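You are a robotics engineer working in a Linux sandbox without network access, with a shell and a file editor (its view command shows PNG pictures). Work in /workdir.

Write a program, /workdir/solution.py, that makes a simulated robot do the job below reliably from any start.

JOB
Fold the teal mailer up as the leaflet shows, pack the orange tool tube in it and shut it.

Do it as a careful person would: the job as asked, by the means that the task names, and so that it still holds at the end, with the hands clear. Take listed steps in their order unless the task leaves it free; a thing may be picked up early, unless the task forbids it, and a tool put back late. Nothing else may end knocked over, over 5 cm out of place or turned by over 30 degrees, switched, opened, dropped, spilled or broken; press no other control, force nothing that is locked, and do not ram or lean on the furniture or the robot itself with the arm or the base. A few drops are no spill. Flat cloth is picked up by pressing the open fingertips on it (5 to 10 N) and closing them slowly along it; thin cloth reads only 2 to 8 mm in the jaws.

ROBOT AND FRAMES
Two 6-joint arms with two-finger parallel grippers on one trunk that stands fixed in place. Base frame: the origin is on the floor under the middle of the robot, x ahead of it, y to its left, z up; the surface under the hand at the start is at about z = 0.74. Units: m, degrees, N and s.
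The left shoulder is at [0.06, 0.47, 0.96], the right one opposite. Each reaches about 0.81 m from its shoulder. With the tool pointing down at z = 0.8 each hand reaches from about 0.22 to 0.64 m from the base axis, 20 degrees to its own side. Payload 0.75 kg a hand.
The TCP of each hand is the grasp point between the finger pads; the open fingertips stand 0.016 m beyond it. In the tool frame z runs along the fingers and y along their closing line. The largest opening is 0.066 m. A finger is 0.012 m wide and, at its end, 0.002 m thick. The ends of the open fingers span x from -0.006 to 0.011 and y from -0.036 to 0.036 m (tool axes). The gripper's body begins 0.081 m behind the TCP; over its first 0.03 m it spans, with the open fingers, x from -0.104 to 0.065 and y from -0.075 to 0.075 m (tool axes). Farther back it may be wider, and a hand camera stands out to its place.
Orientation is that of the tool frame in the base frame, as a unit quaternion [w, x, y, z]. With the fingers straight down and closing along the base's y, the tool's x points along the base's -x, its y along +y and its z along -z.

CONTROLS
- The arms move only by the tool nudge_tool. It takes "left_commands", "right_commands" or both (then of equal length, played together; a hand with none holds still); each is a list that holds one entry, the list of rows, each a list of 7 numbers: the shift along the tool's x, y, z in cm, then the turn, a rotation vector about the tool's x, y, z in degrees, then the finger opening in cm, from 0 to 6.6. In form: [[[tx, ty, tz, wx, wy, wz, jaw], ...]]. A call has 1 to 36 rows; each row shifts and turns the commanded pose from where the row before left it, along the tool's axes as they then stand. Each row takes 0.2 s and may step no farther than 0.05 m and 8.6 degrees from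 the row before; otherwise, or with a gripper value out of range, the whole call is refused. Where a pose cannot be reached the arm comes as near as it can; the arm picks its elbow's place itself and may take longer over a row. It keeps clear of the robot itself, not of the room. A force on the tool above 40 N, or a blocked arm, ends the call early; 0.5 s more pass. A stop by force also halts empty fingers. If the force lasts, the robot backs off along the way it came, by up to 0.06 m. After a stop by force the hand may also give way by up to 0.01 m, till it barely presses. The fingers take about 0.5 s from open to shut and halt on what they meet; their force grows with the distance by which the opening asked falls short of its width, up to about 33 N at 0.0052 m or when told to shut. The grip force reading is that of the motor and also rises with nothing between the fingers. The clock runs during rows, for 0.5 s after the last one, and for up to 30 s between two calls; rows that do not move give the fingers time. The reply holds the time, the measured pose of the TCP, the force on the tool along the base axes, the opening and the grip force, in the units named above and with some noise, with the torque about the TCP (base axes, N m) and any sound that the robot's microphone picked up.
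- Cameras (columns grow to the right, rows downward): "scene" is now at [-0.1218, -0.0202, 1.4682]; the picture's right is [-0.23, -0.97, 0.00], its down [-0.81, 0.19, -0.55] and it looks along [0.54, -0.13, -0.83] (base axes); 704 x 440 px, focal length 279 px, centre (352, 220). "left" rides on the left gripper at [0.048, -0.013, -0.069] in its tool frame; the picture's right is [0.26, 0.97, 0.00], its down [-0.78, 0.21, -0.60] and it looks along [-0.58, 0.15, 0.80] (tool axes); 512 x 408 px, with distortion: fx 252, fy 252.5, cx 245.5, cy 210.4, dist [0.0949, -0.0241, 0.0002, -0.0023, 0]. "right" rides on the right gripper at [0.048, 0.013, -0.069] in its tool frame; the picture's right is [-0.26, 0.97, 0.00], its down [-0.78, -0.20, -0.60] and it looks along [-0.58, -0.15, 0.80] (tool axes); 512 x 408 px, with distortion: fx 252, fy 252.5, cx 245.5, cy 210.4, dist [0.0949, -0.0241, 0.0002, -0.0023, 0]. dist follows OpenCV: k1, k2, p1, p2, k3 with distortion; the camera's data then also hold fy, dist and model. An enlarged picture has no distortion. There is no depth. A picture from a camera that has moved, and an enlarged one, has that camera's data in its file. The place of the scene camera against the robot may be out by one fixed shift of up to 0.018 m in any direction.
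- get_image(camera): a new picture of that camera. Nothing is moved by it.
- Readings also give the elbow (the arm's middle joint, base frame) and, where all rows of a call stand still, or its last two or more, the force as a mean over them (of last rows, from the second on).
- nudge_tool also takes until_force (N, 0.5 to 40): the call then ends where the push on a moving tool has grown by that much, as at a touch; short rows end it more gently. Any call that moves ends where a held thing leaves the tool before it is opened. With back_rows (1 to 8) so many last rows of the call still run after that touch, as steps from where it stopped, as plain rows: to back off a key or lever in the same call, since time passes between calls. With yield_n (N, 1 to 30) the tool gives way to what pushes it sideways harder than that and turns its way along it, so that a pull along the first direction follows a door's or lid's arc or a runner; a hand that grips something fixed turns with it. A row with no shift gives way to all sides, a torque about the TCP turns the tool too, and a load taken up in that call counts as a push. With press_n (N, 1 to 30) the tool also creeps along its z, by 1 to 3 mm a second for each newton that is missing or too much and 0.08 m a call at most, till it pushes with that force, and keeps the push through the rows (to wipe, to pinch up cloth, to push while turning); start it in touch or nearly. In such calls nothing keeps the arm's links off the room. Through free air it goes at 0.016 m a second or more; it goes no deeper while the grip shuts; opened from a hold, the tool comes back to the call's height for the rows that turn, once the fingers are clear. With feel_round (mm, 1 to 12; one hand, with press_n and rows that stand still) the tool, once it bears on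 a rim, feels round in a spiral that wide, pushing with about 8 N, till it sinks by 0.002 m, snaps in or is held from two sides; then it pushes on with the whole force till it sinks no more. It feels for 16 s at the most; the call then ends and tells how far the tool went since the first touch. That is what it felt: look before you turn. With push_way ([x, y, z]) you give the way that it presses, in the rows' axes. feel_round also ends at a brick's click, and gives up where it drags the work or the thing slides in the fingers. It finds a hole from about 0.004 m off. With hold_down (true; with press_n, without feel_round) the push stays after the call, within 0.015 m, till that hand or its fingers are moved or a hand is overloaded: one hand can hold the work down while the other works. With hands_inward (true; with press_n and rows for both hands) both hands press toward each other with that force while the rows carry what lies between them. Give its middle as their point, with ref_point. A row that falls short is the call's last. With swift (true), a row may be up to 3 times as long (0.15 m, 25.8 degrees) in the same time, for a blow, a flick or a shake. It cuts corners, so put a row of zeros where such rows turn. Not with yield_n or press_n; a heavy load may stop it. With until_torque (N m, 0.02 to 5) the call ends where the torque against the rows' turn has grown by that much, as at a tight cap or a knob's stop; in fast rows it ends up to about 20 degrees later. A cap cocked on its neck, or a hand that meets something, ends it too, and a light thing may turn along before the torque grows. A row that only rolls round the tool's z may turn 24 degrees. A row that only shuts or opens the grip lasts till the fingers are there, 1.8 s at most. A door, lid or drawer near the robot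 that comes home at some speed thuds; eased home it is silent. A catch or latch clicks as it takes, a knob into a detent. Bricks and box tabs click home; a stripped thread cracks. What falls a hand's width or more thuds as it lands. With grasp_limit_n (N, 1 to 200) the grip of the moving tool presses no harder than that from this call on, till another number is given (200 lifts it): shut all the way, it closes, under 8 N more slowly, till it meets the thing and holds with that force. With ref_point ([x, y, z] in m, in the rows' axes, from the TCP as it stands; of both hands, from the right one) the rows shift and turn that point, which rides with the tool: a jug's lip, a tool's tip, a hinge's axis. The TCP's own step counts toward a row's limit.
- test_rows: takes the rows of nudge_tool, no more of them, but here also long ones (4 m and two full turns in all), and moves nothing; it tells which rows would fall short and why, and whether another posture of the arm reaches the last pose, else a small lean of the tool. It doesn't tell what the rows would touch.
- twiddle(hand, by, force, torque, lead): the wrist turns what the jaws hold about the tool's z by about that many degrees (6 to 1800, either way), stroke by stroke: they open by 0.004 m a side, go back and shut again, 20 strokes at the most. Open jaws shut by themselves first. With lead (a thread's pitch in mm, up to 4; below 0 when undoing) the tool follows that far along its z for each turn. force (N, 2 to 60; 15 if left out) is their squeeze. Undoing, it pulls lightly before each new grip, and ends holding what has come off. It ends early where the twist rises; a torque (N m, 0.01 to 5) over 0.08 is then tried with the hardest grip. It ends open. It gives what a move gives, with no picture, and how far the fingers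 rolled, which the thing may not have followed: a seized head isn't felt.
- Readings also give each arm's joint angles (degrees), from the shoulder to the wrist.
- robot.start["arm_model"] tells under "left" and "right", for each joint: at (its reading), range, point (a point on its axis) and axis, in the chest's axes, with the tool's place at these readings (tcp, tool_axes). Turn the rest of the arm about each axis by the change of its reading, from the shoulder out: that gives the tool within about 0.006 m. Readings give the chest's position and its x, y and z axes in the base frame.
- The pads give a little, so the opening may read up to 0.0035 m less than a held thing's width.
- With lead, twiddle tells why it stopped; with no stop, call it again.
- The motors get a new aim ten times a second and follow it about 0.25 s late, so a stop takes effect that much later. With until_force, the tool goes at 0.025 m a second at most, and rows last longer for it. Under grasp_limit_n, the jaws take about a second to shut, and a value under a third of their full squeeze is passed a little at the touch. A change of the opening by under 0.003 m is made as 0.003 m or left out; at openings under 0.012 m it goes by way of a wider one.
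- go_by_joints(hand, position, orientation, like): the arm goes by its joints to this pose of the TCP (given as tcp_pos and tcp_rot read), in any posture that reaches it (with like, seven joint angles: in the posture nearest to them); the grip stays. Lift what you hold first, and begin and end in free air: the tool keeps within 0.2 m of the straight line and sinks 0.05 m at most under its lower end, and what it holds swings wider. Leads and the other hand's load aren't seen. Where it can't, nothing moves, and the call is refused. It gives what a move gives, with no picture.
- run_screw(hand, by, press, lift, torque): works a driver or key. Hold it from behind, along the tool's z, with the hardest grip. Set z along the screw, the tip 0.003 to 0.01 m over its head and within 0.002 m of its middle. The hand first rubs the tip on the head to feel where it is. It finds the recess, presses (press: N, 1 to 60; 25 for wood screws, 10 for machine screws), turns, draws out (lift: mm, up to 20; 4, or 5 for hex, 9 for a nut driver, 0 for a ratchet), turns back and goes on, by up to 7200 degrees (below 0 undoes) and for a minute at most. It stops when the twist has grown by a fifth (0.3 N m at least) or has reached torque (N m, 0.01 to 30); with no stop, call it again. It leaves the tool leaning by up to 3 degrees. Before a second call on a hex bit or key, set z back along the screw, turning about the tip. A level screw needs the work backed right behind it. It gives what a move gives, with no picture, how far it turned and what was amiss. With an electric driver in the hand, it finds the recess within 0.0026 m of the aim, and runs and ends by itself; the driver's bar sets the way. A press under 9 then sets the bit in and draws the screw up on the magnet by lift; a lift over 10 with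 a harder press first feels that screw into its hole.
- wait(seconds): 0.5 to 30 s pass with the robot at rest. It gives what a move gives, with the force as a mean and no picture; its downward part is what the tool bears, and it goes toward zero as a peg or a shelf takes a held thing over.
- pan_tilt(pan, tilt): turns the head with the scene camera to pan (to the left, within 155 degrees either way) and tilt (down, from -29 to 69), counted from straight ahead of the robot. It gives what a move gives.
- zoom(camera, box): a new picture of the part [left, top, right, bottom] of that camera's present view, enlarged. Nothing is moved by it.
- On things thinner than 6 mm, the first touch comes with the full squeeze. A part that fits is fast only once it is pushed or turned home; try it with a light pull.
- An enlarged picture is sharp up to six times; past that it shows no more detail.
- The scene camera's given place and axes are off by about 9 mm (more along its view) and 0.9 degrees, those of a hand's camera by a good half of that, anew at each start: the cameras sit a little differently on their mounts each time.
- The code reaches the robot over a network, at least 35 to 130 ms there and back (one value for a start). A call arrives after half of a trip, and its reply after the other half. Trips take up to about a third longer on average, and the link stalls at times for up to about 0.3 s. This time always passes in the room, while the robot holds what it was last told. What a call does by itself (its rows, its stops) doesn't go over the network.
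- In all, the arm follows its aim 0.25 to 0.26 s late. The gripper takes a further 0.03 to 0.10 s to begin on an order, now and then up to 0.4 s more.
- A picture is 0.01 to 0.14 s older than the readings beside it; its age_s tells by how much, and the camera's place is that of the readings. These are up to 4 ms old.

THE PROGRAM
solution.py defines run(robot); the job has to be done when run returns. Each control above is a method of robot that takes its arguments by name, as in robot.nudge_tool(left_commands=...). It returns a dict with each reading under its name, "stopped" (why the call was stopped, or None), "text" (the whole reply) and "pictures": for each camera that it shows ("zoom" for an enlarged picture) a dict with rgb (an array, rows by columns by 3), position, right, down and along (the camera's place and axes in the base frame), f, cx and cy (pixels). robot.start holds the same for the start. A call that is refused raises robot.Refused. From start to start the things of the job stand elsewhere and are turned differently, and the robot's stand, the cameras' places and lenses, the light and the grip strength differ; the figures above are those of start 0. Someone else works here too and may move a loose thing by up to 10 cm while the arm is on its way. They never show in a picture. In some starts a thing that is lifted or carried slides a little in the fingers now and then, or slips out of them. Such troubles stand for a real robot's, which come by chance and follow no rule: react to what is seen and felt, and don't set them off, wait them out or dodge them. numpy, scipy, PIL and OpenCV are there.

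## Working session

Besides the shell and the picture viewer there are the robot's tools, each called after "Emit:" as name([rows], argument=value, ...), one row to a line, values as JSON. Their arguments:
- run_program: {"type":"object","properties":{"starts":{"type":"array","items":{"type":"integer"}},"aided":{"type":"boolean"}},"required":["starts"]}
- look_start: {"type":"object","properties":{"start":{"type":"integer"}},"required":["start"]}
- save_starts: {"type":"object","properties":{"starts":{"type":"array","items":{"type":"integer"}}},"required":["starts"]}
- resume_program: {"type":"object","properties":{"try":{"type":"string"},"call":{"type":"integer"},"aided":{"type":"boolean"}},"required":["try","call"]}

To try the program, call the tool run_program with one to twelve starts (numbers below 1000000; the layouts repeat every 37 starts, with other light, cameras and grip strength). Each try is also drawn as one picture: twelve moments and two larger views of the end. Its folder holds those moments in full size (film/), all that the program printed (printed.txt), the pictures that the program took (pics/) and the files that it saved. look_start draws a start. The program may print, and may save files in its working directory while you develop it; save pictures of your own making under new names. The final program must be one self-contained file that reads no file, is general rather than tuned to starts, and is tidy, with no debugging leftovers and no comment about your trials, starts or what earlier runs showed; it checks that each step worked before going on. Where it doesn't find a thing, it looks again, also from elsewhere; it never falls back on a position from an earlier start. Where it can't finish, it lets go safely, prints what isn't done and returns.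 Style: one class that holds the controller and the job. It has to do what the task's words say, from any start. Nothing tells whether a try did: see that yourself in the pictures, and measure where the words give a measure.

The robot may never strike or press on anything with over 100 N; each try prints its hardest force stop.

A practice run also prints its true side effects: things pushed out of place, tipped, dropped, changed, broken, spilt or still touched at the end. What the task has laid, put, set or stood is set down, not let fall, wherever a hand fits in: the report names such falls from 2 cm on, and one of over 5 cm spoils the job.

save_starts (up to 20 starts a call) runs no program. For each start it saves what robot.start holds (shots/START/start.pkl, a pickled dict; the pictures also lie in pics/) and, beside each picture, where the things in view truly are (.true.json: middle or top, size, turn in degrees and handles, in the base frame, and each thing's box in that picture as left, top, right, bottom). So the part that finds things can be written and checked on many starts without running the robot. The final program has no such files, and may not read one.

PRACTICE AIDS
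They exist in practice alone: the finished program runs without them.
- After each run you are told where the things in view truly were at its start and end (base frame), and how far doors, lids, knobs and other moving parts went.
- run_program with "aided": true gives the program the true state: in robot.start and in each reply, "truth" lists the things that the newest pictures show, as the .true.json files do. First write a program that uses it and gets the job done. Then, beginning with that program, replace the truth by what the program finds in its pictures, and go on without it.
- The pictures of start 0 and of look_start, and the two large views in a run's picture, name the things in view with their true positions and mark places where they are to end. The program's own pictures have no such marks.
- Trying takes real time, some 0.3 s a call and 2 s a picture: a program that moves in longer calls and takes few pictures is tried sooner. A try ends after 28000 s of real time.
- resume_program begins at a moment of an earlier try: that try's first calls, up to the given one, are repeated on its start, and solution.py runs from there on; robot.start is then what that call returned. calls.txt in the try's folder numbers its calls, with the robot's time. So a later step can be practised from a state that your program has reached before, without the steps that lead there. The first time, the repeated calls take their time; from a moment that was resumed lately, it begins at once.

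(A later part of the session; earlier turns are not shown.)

```bash
cd /workdir && ls && wc -l ctl.py see.py ops.py job.py harness.py && cat ctl.py
```

```text
__pycache__
a.txt
b.txt
cal.pkl
cal2.pkl
cal3.pkl
cal4.pkl
cam18.pkl
cand.pkl
core.py
ctl.py
ctl_v2.py
ctl_v3.py
dev.py
dry.py
dv.py
ed.py
flat.png
harness.py
harness_v1.py
job.py
job_v4.py
kin.py
last.sh
lg.sh
m.png
m1.py
m2.py
mock.py
mont.py
o.txt
ops.py
ops_v1.py
ops_v2.py
ops_v3.py
ops_v4.py
pics
plot.py
pv.py
runs
see.py
see_v3.py
shots
solution.py
start0
t1.py
t10.py
t11.py
t12.py
t13.py
t2.py
t20.py
t21.py
t22.py
t23.py
t3.py
t4.py
t5.py
t6.py
t7.py
t8.py
t9.py
v1.py
v10.py
v11.py
v12.py
v2.py
v3.py
v4.py
v5.py
v6.py
v7.py
v8.py
v9.py
views.pkl
vis.py
  300 ctl.py
  464 see.py
  502 ops.py
  110 job.py
  136 harness.py
 1512 total
from collections import Counter
from itertools import product

import numpy as np
from scipy.spatial.transform import Rotation

SIDE = {'left': 1, 'right': -1}
OTHER = {'left': 'right', 'right': 'left'}
TABLE = 0.74
TIP = np.array([0.0047, 0, 0.016])           # middle of the fingertips, tool frame
SERVO = np.array([130, 220, 250, 35, 125, 10.])   # joint stiffness, N m / rad
MOST_TRIM = np.radians([4, 2.5, 2, 7, 2.5, 5])
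Q_LOW = np.radians([-175, -104, 2, -175, -105, -175])
Q_HIGH = np.radians([175, 70, 178, 175, 126, 175])
UPRIGHT = np.array([0, 0.5, 1.3, 0, 20, 0])       # picks the posture with the wrist bent downward
REST = np.radians([0, 0, 0, 0, 70, 0])
READ_SIGN = {'left': np.array([-1, 1, 1, -1, 1, -1]), 'right': np.ones(6)}
FLANGE = np.array([[0, 0, 1], [0, 1, 0], [-1, 0, 0.]])
X, Y, Z = np.eye(3)


def cos(deg):
    return np.cos(np.radians(deg))


def sin(deg):
    return np.sin(np.radians(deg))


def turn(axis, deg):
    return Rotation.from_rotvec(np.radians(deg) * np.asarray(axis, float)).as_matrix()


def rotvec(R):
    return Rotation.from_matrix(R).as_rotvec()


def lean(azimuth, tilt, roll=0):
    """A tool pointing down, rolled about the vertical, whose body then leans toward an azimuth."""
    return turn([-sin(azimuth), cos(azimuth), 0], tilt) @ turn(Z, roll) @ np.diag([-1., 1, -1])


def along(deg):
    """The direction that leans so far from the upright toward the mailer's front."""
    return np.array([-sin(deg), 0, cos(deg)])


def shoulder(hand):
    return np.array([0.06, 0.47 * SIDE[hand], 0.96])


def forward(hand, q):
    """TCP position and axes, and each joint's axis and a point on it."""
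    d = np.degrees(q)
    waist = turn(Z, d[0])
    upper = waist @ turn(Y, d[1])
    fore = upper @ turn(Y, d[2] - 90)
    twist = fore @ turn(X, d[3])
    bend = twist @ turn(Y, d[4])
    elbow = shoulder(hand) + upper @ [0.06, 0, 0.3]
    wrist = elbow + 0.3 * fore[:, 0]
    axes = np.array([Z, upper[:, 1], fore[:, 1], fore[:, 0], twist[:, 1], bend[:, 0]])
    points = np.array([shoulder(hand), shoulder(hand), elbow, wrist, wrist, wrist])
    return wrist + 0.2 * bend[:, 0], bend @ turn(X, d[5]) @ FLANGE, axes, points


def inverse(hand, p, R, near):
    """The joint angles nearest to `near` that put the TCP at p, R; None when out of reach."""
    w = p - 0.2 * R[:, 2] - shoulder(hand)
    a, b, d, crook = np.hypot(0.06, 0.3), 0.3, np.linalg.norm(w), np.arctan2(0.06, 0.3)
    if d >= a + b:
        return None
    q1 = np.arctan2(w[1], w[0])
    q2 = np.arctan2(np.hypot(w[0], w[1]), w[2]) - np.arccos((a * a + d * d - b * b) / (2 * a * d)) - crook
    q3 = np.pi - np.arccos((a * a + b * b - d * d) / (2 * a * b)) + crook
    N = (turn(Z, np.degrees(q1)) @ turn(Y, np.degrees(q2 + q3) - 90)).T @ R @ FLANGE.T
    q4, q5, q6 = np.arctan2(N[1, 0], -N[2, 0]), np.arccos(np.clip(N[0, 0], -1, 1)), np.arctan2(N[0, 1], N[0, 2])
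    both = [np.array([q1, q2, q3, q4, q5, q6]),
            np.array([q1, q2, q3, q4 - np.copysign(np.pi, q4), -q5, q6 - np.copysign(np.pi, q6)])]
    return min(both, key=lambda q: np.linalg.norm(q - near))


class Ctl:
    DROOP = 1

    # ------------------------------------------------------------------ arms

    def read(self, hand):
        w, x, y, z = self.reply[hand + '_tcp_rot']
        return np.array(self.reply[hand + '_tcp_pos']), Rotation.from_quat([x, y, z, w]).as_matrix()

    def joints(self, hand):
        q = np.radians(np.delete(self.reply[hand + '_joint angles'], 2)) * READ_SIGN[hand]
        fine = inverse(hand, *self.read(hand), q)
        return q if fine is None or np.abs(fine - q).max() > 0.02 else fine

    @staticmethod
    def true_tcp(hand, q, fault):
        p, R = forward(hand, q + fault[:6])[:2]
        foot = Rotation.from_rotvec(fault[9:12]).as_matrix()
        return shoulder(hand) + fault[6:9] + foot @ (p - shoulder(hand)), foot @ R

    def true_tip(self, hand):
        p, R = self.true_tcp(hand, self.joints(hand), self.fault[hand])
        return p + R @ TIP, R

    def solve(self, hand, tip, R, near):
        """The joint readings at which the fingertips truly are at this pose."""
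        fault = self.fault[hand]
        foot = Rotation.from_rotvec(fault[9:12]).as_matrix()
        q = inverse(hand, shoulder(hand) + foot.T @ (tip - R @ TIP - fault[6:9] - shoulder(hand)), foot.T @ R, near)
        if q is None or (q - fault[:6] < Q_LOW).any() or (q - fault[:6] > Q_HIGH).any():
            raise RuntimeError(f'the {hand} hand cannot reach {tip.round(3)}')
        return q - fault[:6]

    def resync(self):
        """Take the measured poses as the commanded ones, as the robot does after a stop."""
        for h in SIDE:
            self.sent[h] = self.halted(h)
            self.goal[h] = (*self.true_tip(h), self.joints(h))
            self.push[h], self.drift[h], self.trim[h] = np.zeros(3), np.zeros(6), np.zeros(6)

    def sag(self, hand, q):
        """How far each joint hangs behind its aim from the arm's weight, and from friction."""
        _, R, axes, points = forward(hand, q)
        moment = 0.88 * (points[2] - points[0]) + 1.44 * (points[3] - points[0]) + 0.103 * R[:, 2] - 0.014 * R[:, 0]
        load = 9.81 * np.cross(axes[1], Z) @ moment
        return (self.DROOP * np.radians([-0.02, -0.175 * load, -0.35, 0.05, -0.17, -0.08]),
                np.radians([0.14, 0.52 + 0.075 * load, 0.42, 0.17, 0.18, 0.15]))

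    def halted(self, hand):
        """The pose that the robot aims at after a stop."""
        q = self.joints(hand)
        return forward(hand, q + 0.67 * self.sag(hand, q)[0])[:2]

    def command(self, hand):
        """The pose to ask for, so that the soft, rubbing joints end at the goal and push as wanted."""
        tip, _, q = self.goal[hand]
        _, _, axes, points = forward(hand, q)
        droop, friction = self.sag(hand, q)
        give = np.cross(axes, tip - points) @ self.push[hand] / SERVO
        return forward(hand, q + self.trim[hand] + droop + self.drift[hand] * friction + give)[:2]

    def row(self, hand):
        (p0, R0), (p, R) = self.sent[hand], self.command(hand)
        step, twist = p - p0, np.degrees(rotvec(R0.T @ R))
        share = 1 / max(1, np.linalg.norm(step) / 0.049, np.linalg.norm(twist) / 8.5)
        self.sent[hand] = p0 + share * step, R0 @ turn(twist, share)
        return [float(a) for a in (*(100 * share * R0.T @ step), *(share * twist), self.jaw[hand] / 10)]

    def jump(self, hand, way, near=UPRIGHT):
        """Go by the joints; this also ties the commanded pose to a known one."""
        tip, R = way[:2]
        q = self.solve(hand, tip, R, near)
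        self.drift[hand], self.push[hand], self.trim[hand] = np.sign(q - self.joints(hand)), np.zeros(3), np.zeros(6)
        self.goal[hand] = tip, R, q
        p, R = self.sent[hand] = self.command(hand)
        x, y, z, w = map(float, Rotation.from_matrix(R).as_quat())
        like = np.insert(np.degrees(q) * READ_SIGN[hand], 2, 0)
        self.reply = self.robot.go_by_joints(hand=hand, position=[float(a) for a in p], orientation=[w, x, y, z],
                                             like=[float(a) for a in like])

    def plan(self, ways, speed, spin):
        """Cut each hand's way into steps of one row: (tip, R, joints, jaw, the leg's last jaw, push)."""
        legs = {}
        for h, way in ways.items():
            last, legs[h] = (*self.goal[h][:2], self.jaw[h], self.push[h]), []
            for point in way:
                twist = np.degrees(rotvec(last[1].T @ point[1]))
                need = max(5000 * np.linalg.norm(point[0] - last[0]) / speed, 5 * np.linalg.norm(twist) / spin,
                           np.linalg.norm(point[3] - last[3]) / 6, abs(point[2] - last[2]) / 22, 1)
                legs[h].append([last, point, twist, int(np.ceil(need - 1e-6))])
                last = point
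        if len({len(leg) for leg in legs.values()}) == 1:
            for together in zip(*legs.values()):
                count = max(leg[3] for leg in together)
                for leg in together:
                    leg[3] = count
        steps = {h: [] for h in legs}
        for h in legs:
            q = self.goal[h][2]
            for a, b, twist, count in legs[h]:
                for k in np.arange(1, count + 1) / count:
                    tip, R = a[0] + (b[0] - a[0]) * k, a[1] @ turn(twist, k)
                    q = self.solve(h, tip, R, q)
                    steps[h].append((tip, R, q, a[2] + (b[2] - a[2]) * k, b[2], a[3] + (b[3] - a[3]) * k))
        return steps

    def move(self, ways, speed=150, hold=0, spin=33, trim=None, **options):
        """Lead the hands through their lists of waypoints, in step where the lists are equally long.

        With trim, that share of the present error is added to what the hands lean against a load; else that fades."""
        steps = self.plan(ways, speed, spin)
        total = max(map(len, steps.values())) + hold
        trims = {h: (self.trim[h], np.zeros(6) if trim is None else
                     np.clip(self.trim[h] + trim * (self.goal[h][2] - self.joints(h)), -MOST_TRIM, MOST_TRIM)) for h in steps}
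        first = 0
        while first < total:
            rows = {h: [] for h in steps}
            for h in steps:
                for i in range(first, min(first + 36, total)):
                    tip, R, q, jaw, last_jaw, self.push[h] = steps[h][min(i, len(steps[h]) - 1)]
                    self.drift[h] = np.clip(self.drift[h] + (q - self.goal[h][2]) / 0.002, -1, 1)
                    self.trim[h] = trims[h][0] + (trims[h][1] - trims[h][0]) * min(1, (i + 1) / min(len(steps[h]), 4))
                    self.goal[h] = tip, R, q
                    if abs(jaw - last_jaw) < 3.5 or jaw < 12 and last_jaw < self.jaw[h]:
                        self.jaw[h] = last_jaw
                    elif abs(jaw - self.jaw[h]) > 3.5 and jaw >= 12:
                        self.jaw[h] = jaw
                    rows[h].append(self.row(h))
            self.reply = self.robot.nudge_tool(**{h + '_commands': [r] for h, r in rows.items()}, **options)
            stop = self.reply['stopped']
            self.clicks += self.reply['text'].partition('heard:')[2].count('click')
            if not stop:
                first += 36
            elif 'left the tool' in stop:      # card that springs off a finger counts as a lost hold: go on from there
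                first += int(stop.split()[3]) - 1
                total = max(total, first + 2)
                for h in SIDE:
                    self.sent[h] = self.halted(h)
                    steps.setdefault(h, [(*self.goal[h], self.jaw[h], self.jaw[h], self.push[h])])
                    trims.setdefault(h, (self.trim[h], self.trim[h]))
            else:
                self.resync()
                raise RuntimeError(stop)

    def stay(self, hand):
        return *self.goal[hand][:2], self.jaw[hand], self.push[hand]

    def miss(self, hand):
        return 1000 * np.linalg.norm(self.true_tip(hand)[0] - self.goal[hand][0])

    def width(self, hand):
        return 1000 * self.reply[hand + '_grip_width']

    def within_reach(self, hand, way, near=UPRIGHT):
        """Whether the hand can follow a way without stretching the arm or coming to a joint's end."""
        joints = [near]
        try:
            for point in way:
                joints.append(self.solve(hand, *point[:2], joints[-1]))
        except RuntimeError:
            return False
        joints = np.degrees(joints[1:])
        return joints[:, 2].min() > 35 and np.abs(joints[:, 3:]).max() < 165 and np.abs(np.diff(joints, axis=0)).max() < 110

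    def follow(self, hand, way, speed=40, rounds=3):
        """Follow waypoints one call at a time, making up for what the load bends the arm."""
        for point in way:
            self.move({hand: [point]}, speed, 1, 25, trim=0.8)
        for _ in range(rounds):
            if self.miss(hand) > 1.5:
                self.move({hand: [self.stay(hand)]}, hold=1, trim=0.8)

    def base(self, hand, p, R, jaw=0):
        flip = np.diag([1., SIDE[hand], 1])
        return flip @ p + TABLE * Z, flip @ R @ flip, jaw, np.zeros(3)

    def home(self, hand, q):
        """The hand's resting place out at its own side, with the wrist as in these joint angles."""
        p, R = self.true_tcp(hand, np.r_[np.radians([-15 * SIDE[hand], -5, 112]), q[3:]], self.fault[hand])
        return p + R @ TIP, R, self.jaw[hand], np.zeros(3)

    def rise(self, hand, mm, jaw=None):
        tip, R, _ = self.goal[hand]
        return tip + Z * mm / 1000, R, self.jaw[hand] if jaw is None else jaw, np.zeros(3)

    def reach(self, ways, speed=150, near=UPRIGHT):
        """Take up each hand's posture out at its own side, then bring it in along its way."""
        for h, way in ways.items():
            q = self.solve(h, *way[-1][:2], near)
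            for point in way[::-1]:
                q = self.solve(h, *point[:2], q)
            try:
                self.jump(h, self.home(h, q), q)
            except self.robot.Refused:
                self.jump(h, self.home(h, REST))
                self.jump(h, self.home(h, q), q)
        self.move(ways, speed, 1)

    def leave(self, *hands, up=70):
        ways = {h: [self.rise(h, up), self.home(h, self.goal[h][2])] for h in hands}
        self.move(ways)

    # ------------------------------------------------------ the mailer's frame

    def at(self, hand, p, R, jaw=0, push=(0, 0, 0), finger=0, pose=None):
        """A waypoint in the mailer's frame (mm), written for the left hand and mirrored for the right.

        p is where the middle of the fingertips goes, or with finger = +-1 the tip on that side of the tool's y."""
        origin, axes = pose or (self.origin, self.axes)
        frame = axes * [self.end, SIDE[hand], 1]
        p = np.array(p, float) - R[:, 1] * finger * (jaw / 2 + 1.5)
        return origin + frame @ p / 1000, frame @ R * [1, self.end * SIDE[hand], 1], jaw, frame @ push

    def where(self, hand, finger=0):
        """The measured place of a fingertip, in the terms of at()."""
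        tip, R = self.true_tip(hand)
        across = R[:, 1] * finger * self.end * SIDE[hand] * (self.width(hand) / 2 + 1.5)
        return (1000 * (tip - self.origin) + across) @ self.axes * [self.end, SIDE[hand], 1]
```

```bash
cd /workdir && cat job.py && cat harness.py && cat solution.py
```

```text
from ops import *


class Job(Ops):
    def __init__(self, robot):
        self.robot, self.reply = robot, robot.start
        self.fault = dict(left=np.zeros(18), right=np.zeros(18), scene=np.zeros(6))
        self.sights, self.places, self.wide, self.pan = [], [], None, None
        self.jaw = {h: self.width(h) for h in SIDE}
        self.sent, self.goal, self.push, self.drift, self.trim = {}, {}, {}, {}, {}
        self.origin, self.axes, self.angles = np.array([0.3, 0, TABLE]), np.eye(3), dict(FLAT)
        self.end = 1      # -1 mirrors the waypoints from the back of the mailer to its front
        self.tube = self.gap = self.foot = self.wood = self.parking = None
        self.calibrated = self.packed = False
        self.overfold = dict(back=148, front=153)      # how far each end wall is pressed over
        self.stands = dict(back=0, front=0)            # and where it stood after that
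        self.holder = None                             # the hand that holds the mailer down
        self.clicks, self.tabs, self.tries = 0, Counter(), Counter()
        self.resync()

    # ------------------------------------------------------------- the job

    def survey(self):
        for hand in SIDE:
            self.jump(hand, self.home(hand, REST))
        self.find_mailer(range(-180, 180, 5))
        self.calibrate((WIDE_VIEWS, UPRIGHT))
        self.study_bench()
        self.parking = np.array([0.49, min(self.gap + 0.24, 0.41), TABLE])

    def refine(self):
        self.calibrate((WIDE_VIEWS + CLOSE_VIEWS, UPRIGHT), (FLIPPED_VIEWS, -UPRIGHT))
        self.calibrated = True

    def lane(self, edge, least):
        """The y nearest the middle at which a finger prying at this edge keeps off the gap in the bench."""
        return min((y for y in np.arange(least, 0.1, 0.002) if not -0.016 < self.gap - y - edge < 0.025), key=abs)

    def placing(self, x, y, slack=1):
        """The step that slides the mailer to this place, or None if it lies there."""
        if (np.abs(self.misplaced(x, y)) > slack * np.array([10, 6, 3])).any():
            return 'slide the mailer', lambda: self.slide(x, y), ()

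    def next_step(self):
        """What to do next, going by the last look: its name, its action and the creases that it may move."""
        angles = self.angles
        if not self.packed:
            self.find_tube()
            u, v, _ = np.abs(1000 * (self.tube[0] - self.origin) @ self.axes)
            if all(map(self.rolled, SIDE)) and u < 45 and v < 30:
                if v > 6.5 and self.tries['centre the tube'] < 3:
                    return 'centre the tube', self.centre_tube, ()
                self.packed = True
            elif np.linalg.norm(self.tube[0] - self.parking) > 0.03:
                return 'put the tube aside', self.park_tube, ()
        for end, x in (('back', np.clip(self.foot - 0.285, 0.28, 0.345)), ('front', 0.42)):
            if self.stands[end] < (83 if end == 'back' else 85):
                return (self.placing(x, self.lane(0.144, -0.03)) or (not self.calibrated and ('measure the arms', self.refine, ()))
                        or (f'raise the {end} wall', lambda: self.fold_wall(end), (end + ' wall', f'left {end} ear', f'right {end} ear')))
        home = 0.385, self.lane(0.2065, max(self.gap - 0.27, 0))
        for hand, end in product(SIDE, ENDS):
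            wall, ear = end + ' wall', f'{hand} {end} ear'
            if angles[ear] < 80 and angles[hand + ' outer'] < 25:
                name = f'ease the {wall} for the {ear}'
                if not 74 < angles[wall] < 89.5 and self.tries[name] < 4:
                    to = 95 if angles[wall] < 84 else 78 - 12 * self.tries[name]
                    return self.placing(*home, 1.5) or (name, lambda: self.nudge_wall(end, to), (wall,))
                return self.placing(*home, 1.5) or (f'fold the {ear}', lambda: self.fold_ear(hand, end), (ear,))
        for hand in SIDE:
            if not self.rolled(hand) or self.tabs[hand] < 2 and self.tries[f'fold the {hand} side'] < 3:
                if step := self.placing(*home, 1 if hand == 'left' else 2):
                    return step
                name = 'bring the back wall upright'
                if angles['back wall'] < 85.5 and self.tries[name] < 2 + 2 * self.tries[f'fold the {hand} side']:
                    return name, lambda: self.nudge_wall('back', 94), ('back wall',)
                return f'fold the {hand} side', lambda: self.fold_side(hand), (hand,)
        for hand in SIDE:
            if angles[hand + ' wing'] < 85 and angles['lid'] < 20:
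                return self.placing(*home, 2.5) or (f'fold the {hand} wing', lambda: self.fold_wing(hand), (hand + ' wing',))
        if not self.packed:
            return self.placing(*home, 2.5) or ('pack the tube', self.pack_tube, ())
        if angles['lid'] < 84:
            return self.placing(*home, 2.5) or ('shut the lid', self.shut_lid, ('lid',))

    def work(self):
        while step := self.next_step():
            name, act, creases = step
            self.tries[name] += 1
            self.note('STEP ' + name)
            if self.tries[name] > (16 if name == 'slide the mailer' else 5):
                raise RuntimeError(f'could not {name}')
            try:
                act()
            except (RuntimeError, self.robot.Refused) as trouble:
                print(f'While trying to {name}: {trouble}')
                self.back_off()
            self.end = 1
            self.look(*creases)
            self.note('DONE')


def run(robot):
    job = Job(robot)
    try:
        job.survey()
        job.work()
        print('The mailer is folded, packed and shut.')
    except (RuntimeError, robot.Refused) as trouble:
        print(f'The job is not finished: {trouble}.')
        job.back_off()
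import sys,pickle,os,time,traceback; sys.path.insert(0,'/workdir')
import numpy as np
from job import *
import job,ops,see
np.set_printoptions(precision=3,suppress=True,linewidth=200)
ab=lambda k:''.join(w[0] for w in k.split())
def mine(n):
    n=n.replace('teal mailer ','')
    for a,b in(('outer wall','outer'),('wall top','top'),('inner wall','inner'),('lid wing','wing'),('tuck flap','tuck')): n=n.replace(a,b)
    return n
class Spy:
    """counts calls, keeps the last truth"""
    def __init__(s,robot,n=0): s.r=robot; s.start=robot.start; s.Refused=robot.Refused; s.n=n; s.T={}; s.pics=0; s.heard=''; s.t=0; s.log=open('log.txt','a',buffering=1); s.top=0
    def __getattr__(s,name):
        f=getattr(s.r,name)
        def call(**k):
            try: r=f(**k)
            except s.Refused as e: s.log.write(f'REFUSED {name} {e}\n'); raise
            finally: s.n+=1
            s.t=r.get('t',s.t)
            if r.get('pictures'): s.T={mine(t['name']):t for t in r.get('truth',[])}; s.pics+=1
            s.heard+=''.join(' '+l for l in r.get('text','').split('\n') if l.startswith('heard'))
            for h in SIDE:
                F=np.array(r.get(h+'_contact_force',[0]))
                if np.linalg.norm(F)>31: s.log.write(f"#{s.n} {s.t:.0f}s FORCE {h[0]} {F.round().astype(int)}\n")
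            if r.get('stopped') and 'left the tool' not in r['stopped']: s.log.write(f"STOP #{s.n} {r['stopped'][:150]}\n")
            return r
        return call
class Dev(Job):
    mock=False; qh=None; shots=True; until=None; only=None; view={}
    def out(s,t):
        if s.mock: print(t)
        else: s.robot.log.write(f'#{s.robot.n} {s.robot.t:.0f}s {t}{s.robot.heard}\n'); s.robot.heard=''
    def truth(s): return {mine(t['name']):t for t in s.robot.reply()['truth']} if s.mock else s.robot.T
    def offs(s,origin,axes):
        m=s.truth().get('teal mailer')
        return f" M{(1000*axes.T@(np.array(m['centre'])-origin)-[0,0,1.5]).round().astype(int)} {(m['yaw']+90-heading_of(axes)+180)%360-180:.0f} t{m['tilt']}" if m else ''
    def seen(s,best):
        T=s.truth(); A=best[1]; t=f"look {1000*best[0][0][0]:.0f} {1000*best[0][0][1]:.0f} {heading_of(best[0][1]):.0f} sh{share(best):.2f} n{sum(best[2].values()):.0f}"+s.offs(*best[0])+' |'
        for n in PANELS:
            tr=T.get(n,{}).get('now')
            if abs(A[n])>4 or tr is not None and abs(tr)>4: t+=f" {ab(n)}={A[n]:.0f}"+(f"({tr:.0f})" if tr is not None and abs(tr-A[n])>1.5 else '' if tr is not None else '?')
        s.out(t)
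    def note(s,tag,*a,shot=0):
        if tag.startswith('STEP') and s.until and s.until(s,tag[5:]): raise StopIteration
        if tag=='DONE':
            if not s.mock: s.save(f'c{s.robot.n}')
            return
        if s.only and tag not in s.only and not tag.startswith('STEP'): return
        t=f"{tag} {' '.join(f'{x:.1f}' for x in a)}"
        if tag=='tube':
            x=s.truth().get('orange tool tube')
            if x: t+=f" true {1000*x['centre'][0]:.0f} {1000*x['centre'][1]:.0f} {x['yaw']:.0f} z{1000*x['centre'][2]-740:.0f} t{x['tilt']}"
        if shot and s.shots or s.mock:
            if not s.mock:
                tips=[s.true_tip(h)[0] for h in SIDE]; P=[s.origin+s.axes@c for c in block((-.06,-.09,0),(.06,.09,.05))]+[p+d for p in tips if np.linalg.norm(p-s.origin)<0.42 and p[2]<0.97 for d in block([-.03]*3,[.03]*3)]
                s.picture(np.array(P))
            t+=' | '+' '.join(f"{ab(k)}={x['now']:.0f}" for k,x in sorted(s.truth().items()) if k in PANELS and abs(x.get('now',0))>2.5)+' |'+s.offs(s.origin,s.axes)
        for h in SIDE:
            if s.goal[h][0][2]>0.97 or abs(s.goal[h][0][1])>0.33 or tag in('tube','adjust','bench'): continue
            e=1000*s.axes.T@(s.true_tip(h)[0]-s.goal[h][0])
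            if np.linalg.norm(e)>3.5: t+=f' {h[0]}err{e.round().astype(int)}'
        if s.mock:
            t+=' '+s.robot.report()+(' '+str(np.degrees(s.goal[s.qh][2]).round().astype(int)) if s.qh else '')
            if shot: s.robot.shot(tag,**s.view)
        s.out(t)
    def save(s,name):
        d={k:v for k,v in s.__dict__.items() if k not in('robot','until')}; d['sights']=[] if s.calibrated else s.sights; d['reply']={k:v for k,v in s.reply.items() if k!='pictures'}
        pickle.dump(d,open(name+'.pkl','wb'))
    @classmethod
    def load(k,robot,path):
        s=k.__new__(k); s.__dict__.update(pickle.load(open(path,'rb'))); s.robot=robot; return s
def go(robot,state=None,until=None,shots=True,before=None):
    """whole job, or from a saved state 'runs/NNN_startX/cN'"""
    r=Spy(robot,int(state.split('/c')[-1]) if state else 0); s=Dev.load(r,f'/workdir/{state}.pkl') if state else Dev(r); s.until=until; s.shots=shots
    try:
        if not state: s.survey(); s.note('DONE')
        if before: before(s)
        s.work(); print('FINISHED',r.t)
    except StopIteration: print('until',r.n)
    except (RuntimeError,robot.Refused) as e: print('FAILED',e); s.back_off()
    print({k:v for k,v in s.tries.items() if v>1})
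class MockDev(Dev):
    mock=True; DROOP=0
    def look(s,*c,**k):
        T=s.truth(); t=T['teal mailer']; s.origin=np.array([*t['centre'][:2],0.74]); s.axes=turn(Z,t['yaw']+90); s.angles.update({k:x['now'] for k,x in T.items() if 'now' in x})
    def spot_tube(s,near,lifted=0):
        t=s.truth()['orange tool tube']; return (np.array([*t['centre'][:2],0.74]),turn(Z,t['yaw']))
    def find_tube(s): s.tube=s.spot_tube(0)
def mocked(view={},gap=0.218,foot=0.62,**kw):
    import mock
    r=mock.Mock(foot=foot,**kw); s=MockDev(r); s.view=view; s.gap=gap; s.foot=foot; s.parking=np.array([0.49,min(gap+.24,.41),.74]); s.calibrated=True
    for h in SIDE: s.jump(h,s.home(h,REST))
    s.look(); s.find_tube(); return s
def clearance(s,h,way,ang={},skip=(),near=None,other=True):
    """least gap (mm) of the hand at a waypoint to the things of the surrogate"""
    import mujoco
    r=s.robot; m=r.m
    if not hasattr(r,'d2'): r.d2=mujoco.MjData(m)
    d=r.d2; d.qpos[:]=r.d.qpos
    try: q=s.solve(h,way[0],way[1],np.array([0,.5,1.3,0,1.5,0]) if near is None else near)
    except RuntimeError: return -99,'reach',None
    d.qpos[r.ai[h]:r.ai[h]+8]=[*q,way[2]/2000,way[2]/2000]
    for n,i in zip(r.N,r.qa):
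        for k in(n,n.split(' ',1)[-1]):
            if k in ang: d.qpos[i]=np.radians(ang[k])
    mujoco.mj_kinematics(m,d); best=(40,'')
    for g in r.G[h]:
        for o in r.O+(r.G[OTHER[h]] if other else []):
            if 'finger' in r.names[g] and r.names[o] in skip: continue
            if r.names[o]!='table' and np.linalg.norm(d.geom_xpos[g]-d.geom_xpos[o])>m.geom_rbound[g]+m.geom_rbound[o]+0.04: continue
            e=1000*mujoco.mj_geomDistance(m,d,g,o,0.04,None)
            if 'finger' in r.names[g]: e=e*3+6
            if e<best[0] and e not in(0,6): best=(e,r.names[g].split()[1]+'|'+r.names[o])
    return round(best[0]),best[1],np.degrees(q).round().astype(int)
def leans(s,h,cases,azs,tilts,rolls,jaw=0,finger=0,n=6,skip=('floor',),other=False):
    res=[]
    for az in azs:
      for tilt in tilts:
        for roll in rolls:
            c=min((clearance(s,h,s.at(h,p,lean(az,tilt,roll),jaw,finger=finger),ang,skip,other=other) for p,ang in cases),key=lambda c:c[0])
            if c[2] is not None and abs(c[2][[3,5]]).max()<160 and abs(c[2][4])>20 and c[2][2]>45: res.append((c[0],az,tilt,roll,c[1],c[2]))
    res.sort(key=lambda r:-r[0])
    for r in res[:n]: print('  ',*r)
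def best(s,h,cases,x0,jaw=0,finger=0,skip=('floor','table'),flip=False,n=250,sig=(12,4,15),other=False,q5=18):
    """local random search of (az,tilt,roll)"""
    rng=np.random.default_rng(0); near=np.array([0,.5,1.3,0,-20 if flip else 20,0])
    def f(x):
        c=min((clearance(s,h,s.at(h,p,lean(*x),jaw,finger=finger),ang,skip,near,other) for p,ang in cases),key=lambda c:c[0])
        if c[2] is None: return (-99,'',None)
        return (c[0]-max(0,abs(c[2][[3,5]]).max()-155)-2*max(0,q5-abs(c[2][4])),*c[1:])
    x=np.array(x0,float); b=f(x)
    for i in range(n):
        y=(x+rng.normal(size=3)*sig*rng.choice([.3,1,2])).round(); c=f(y)
        if c[0]>=b[0]: x,b=y,c
    print('  ',b[0],x.astype(int),*b[1:]); return x
import sys; sys.path.insert(0,'/workdir')
from harness import *
def run(robot):
    go(robot)
```

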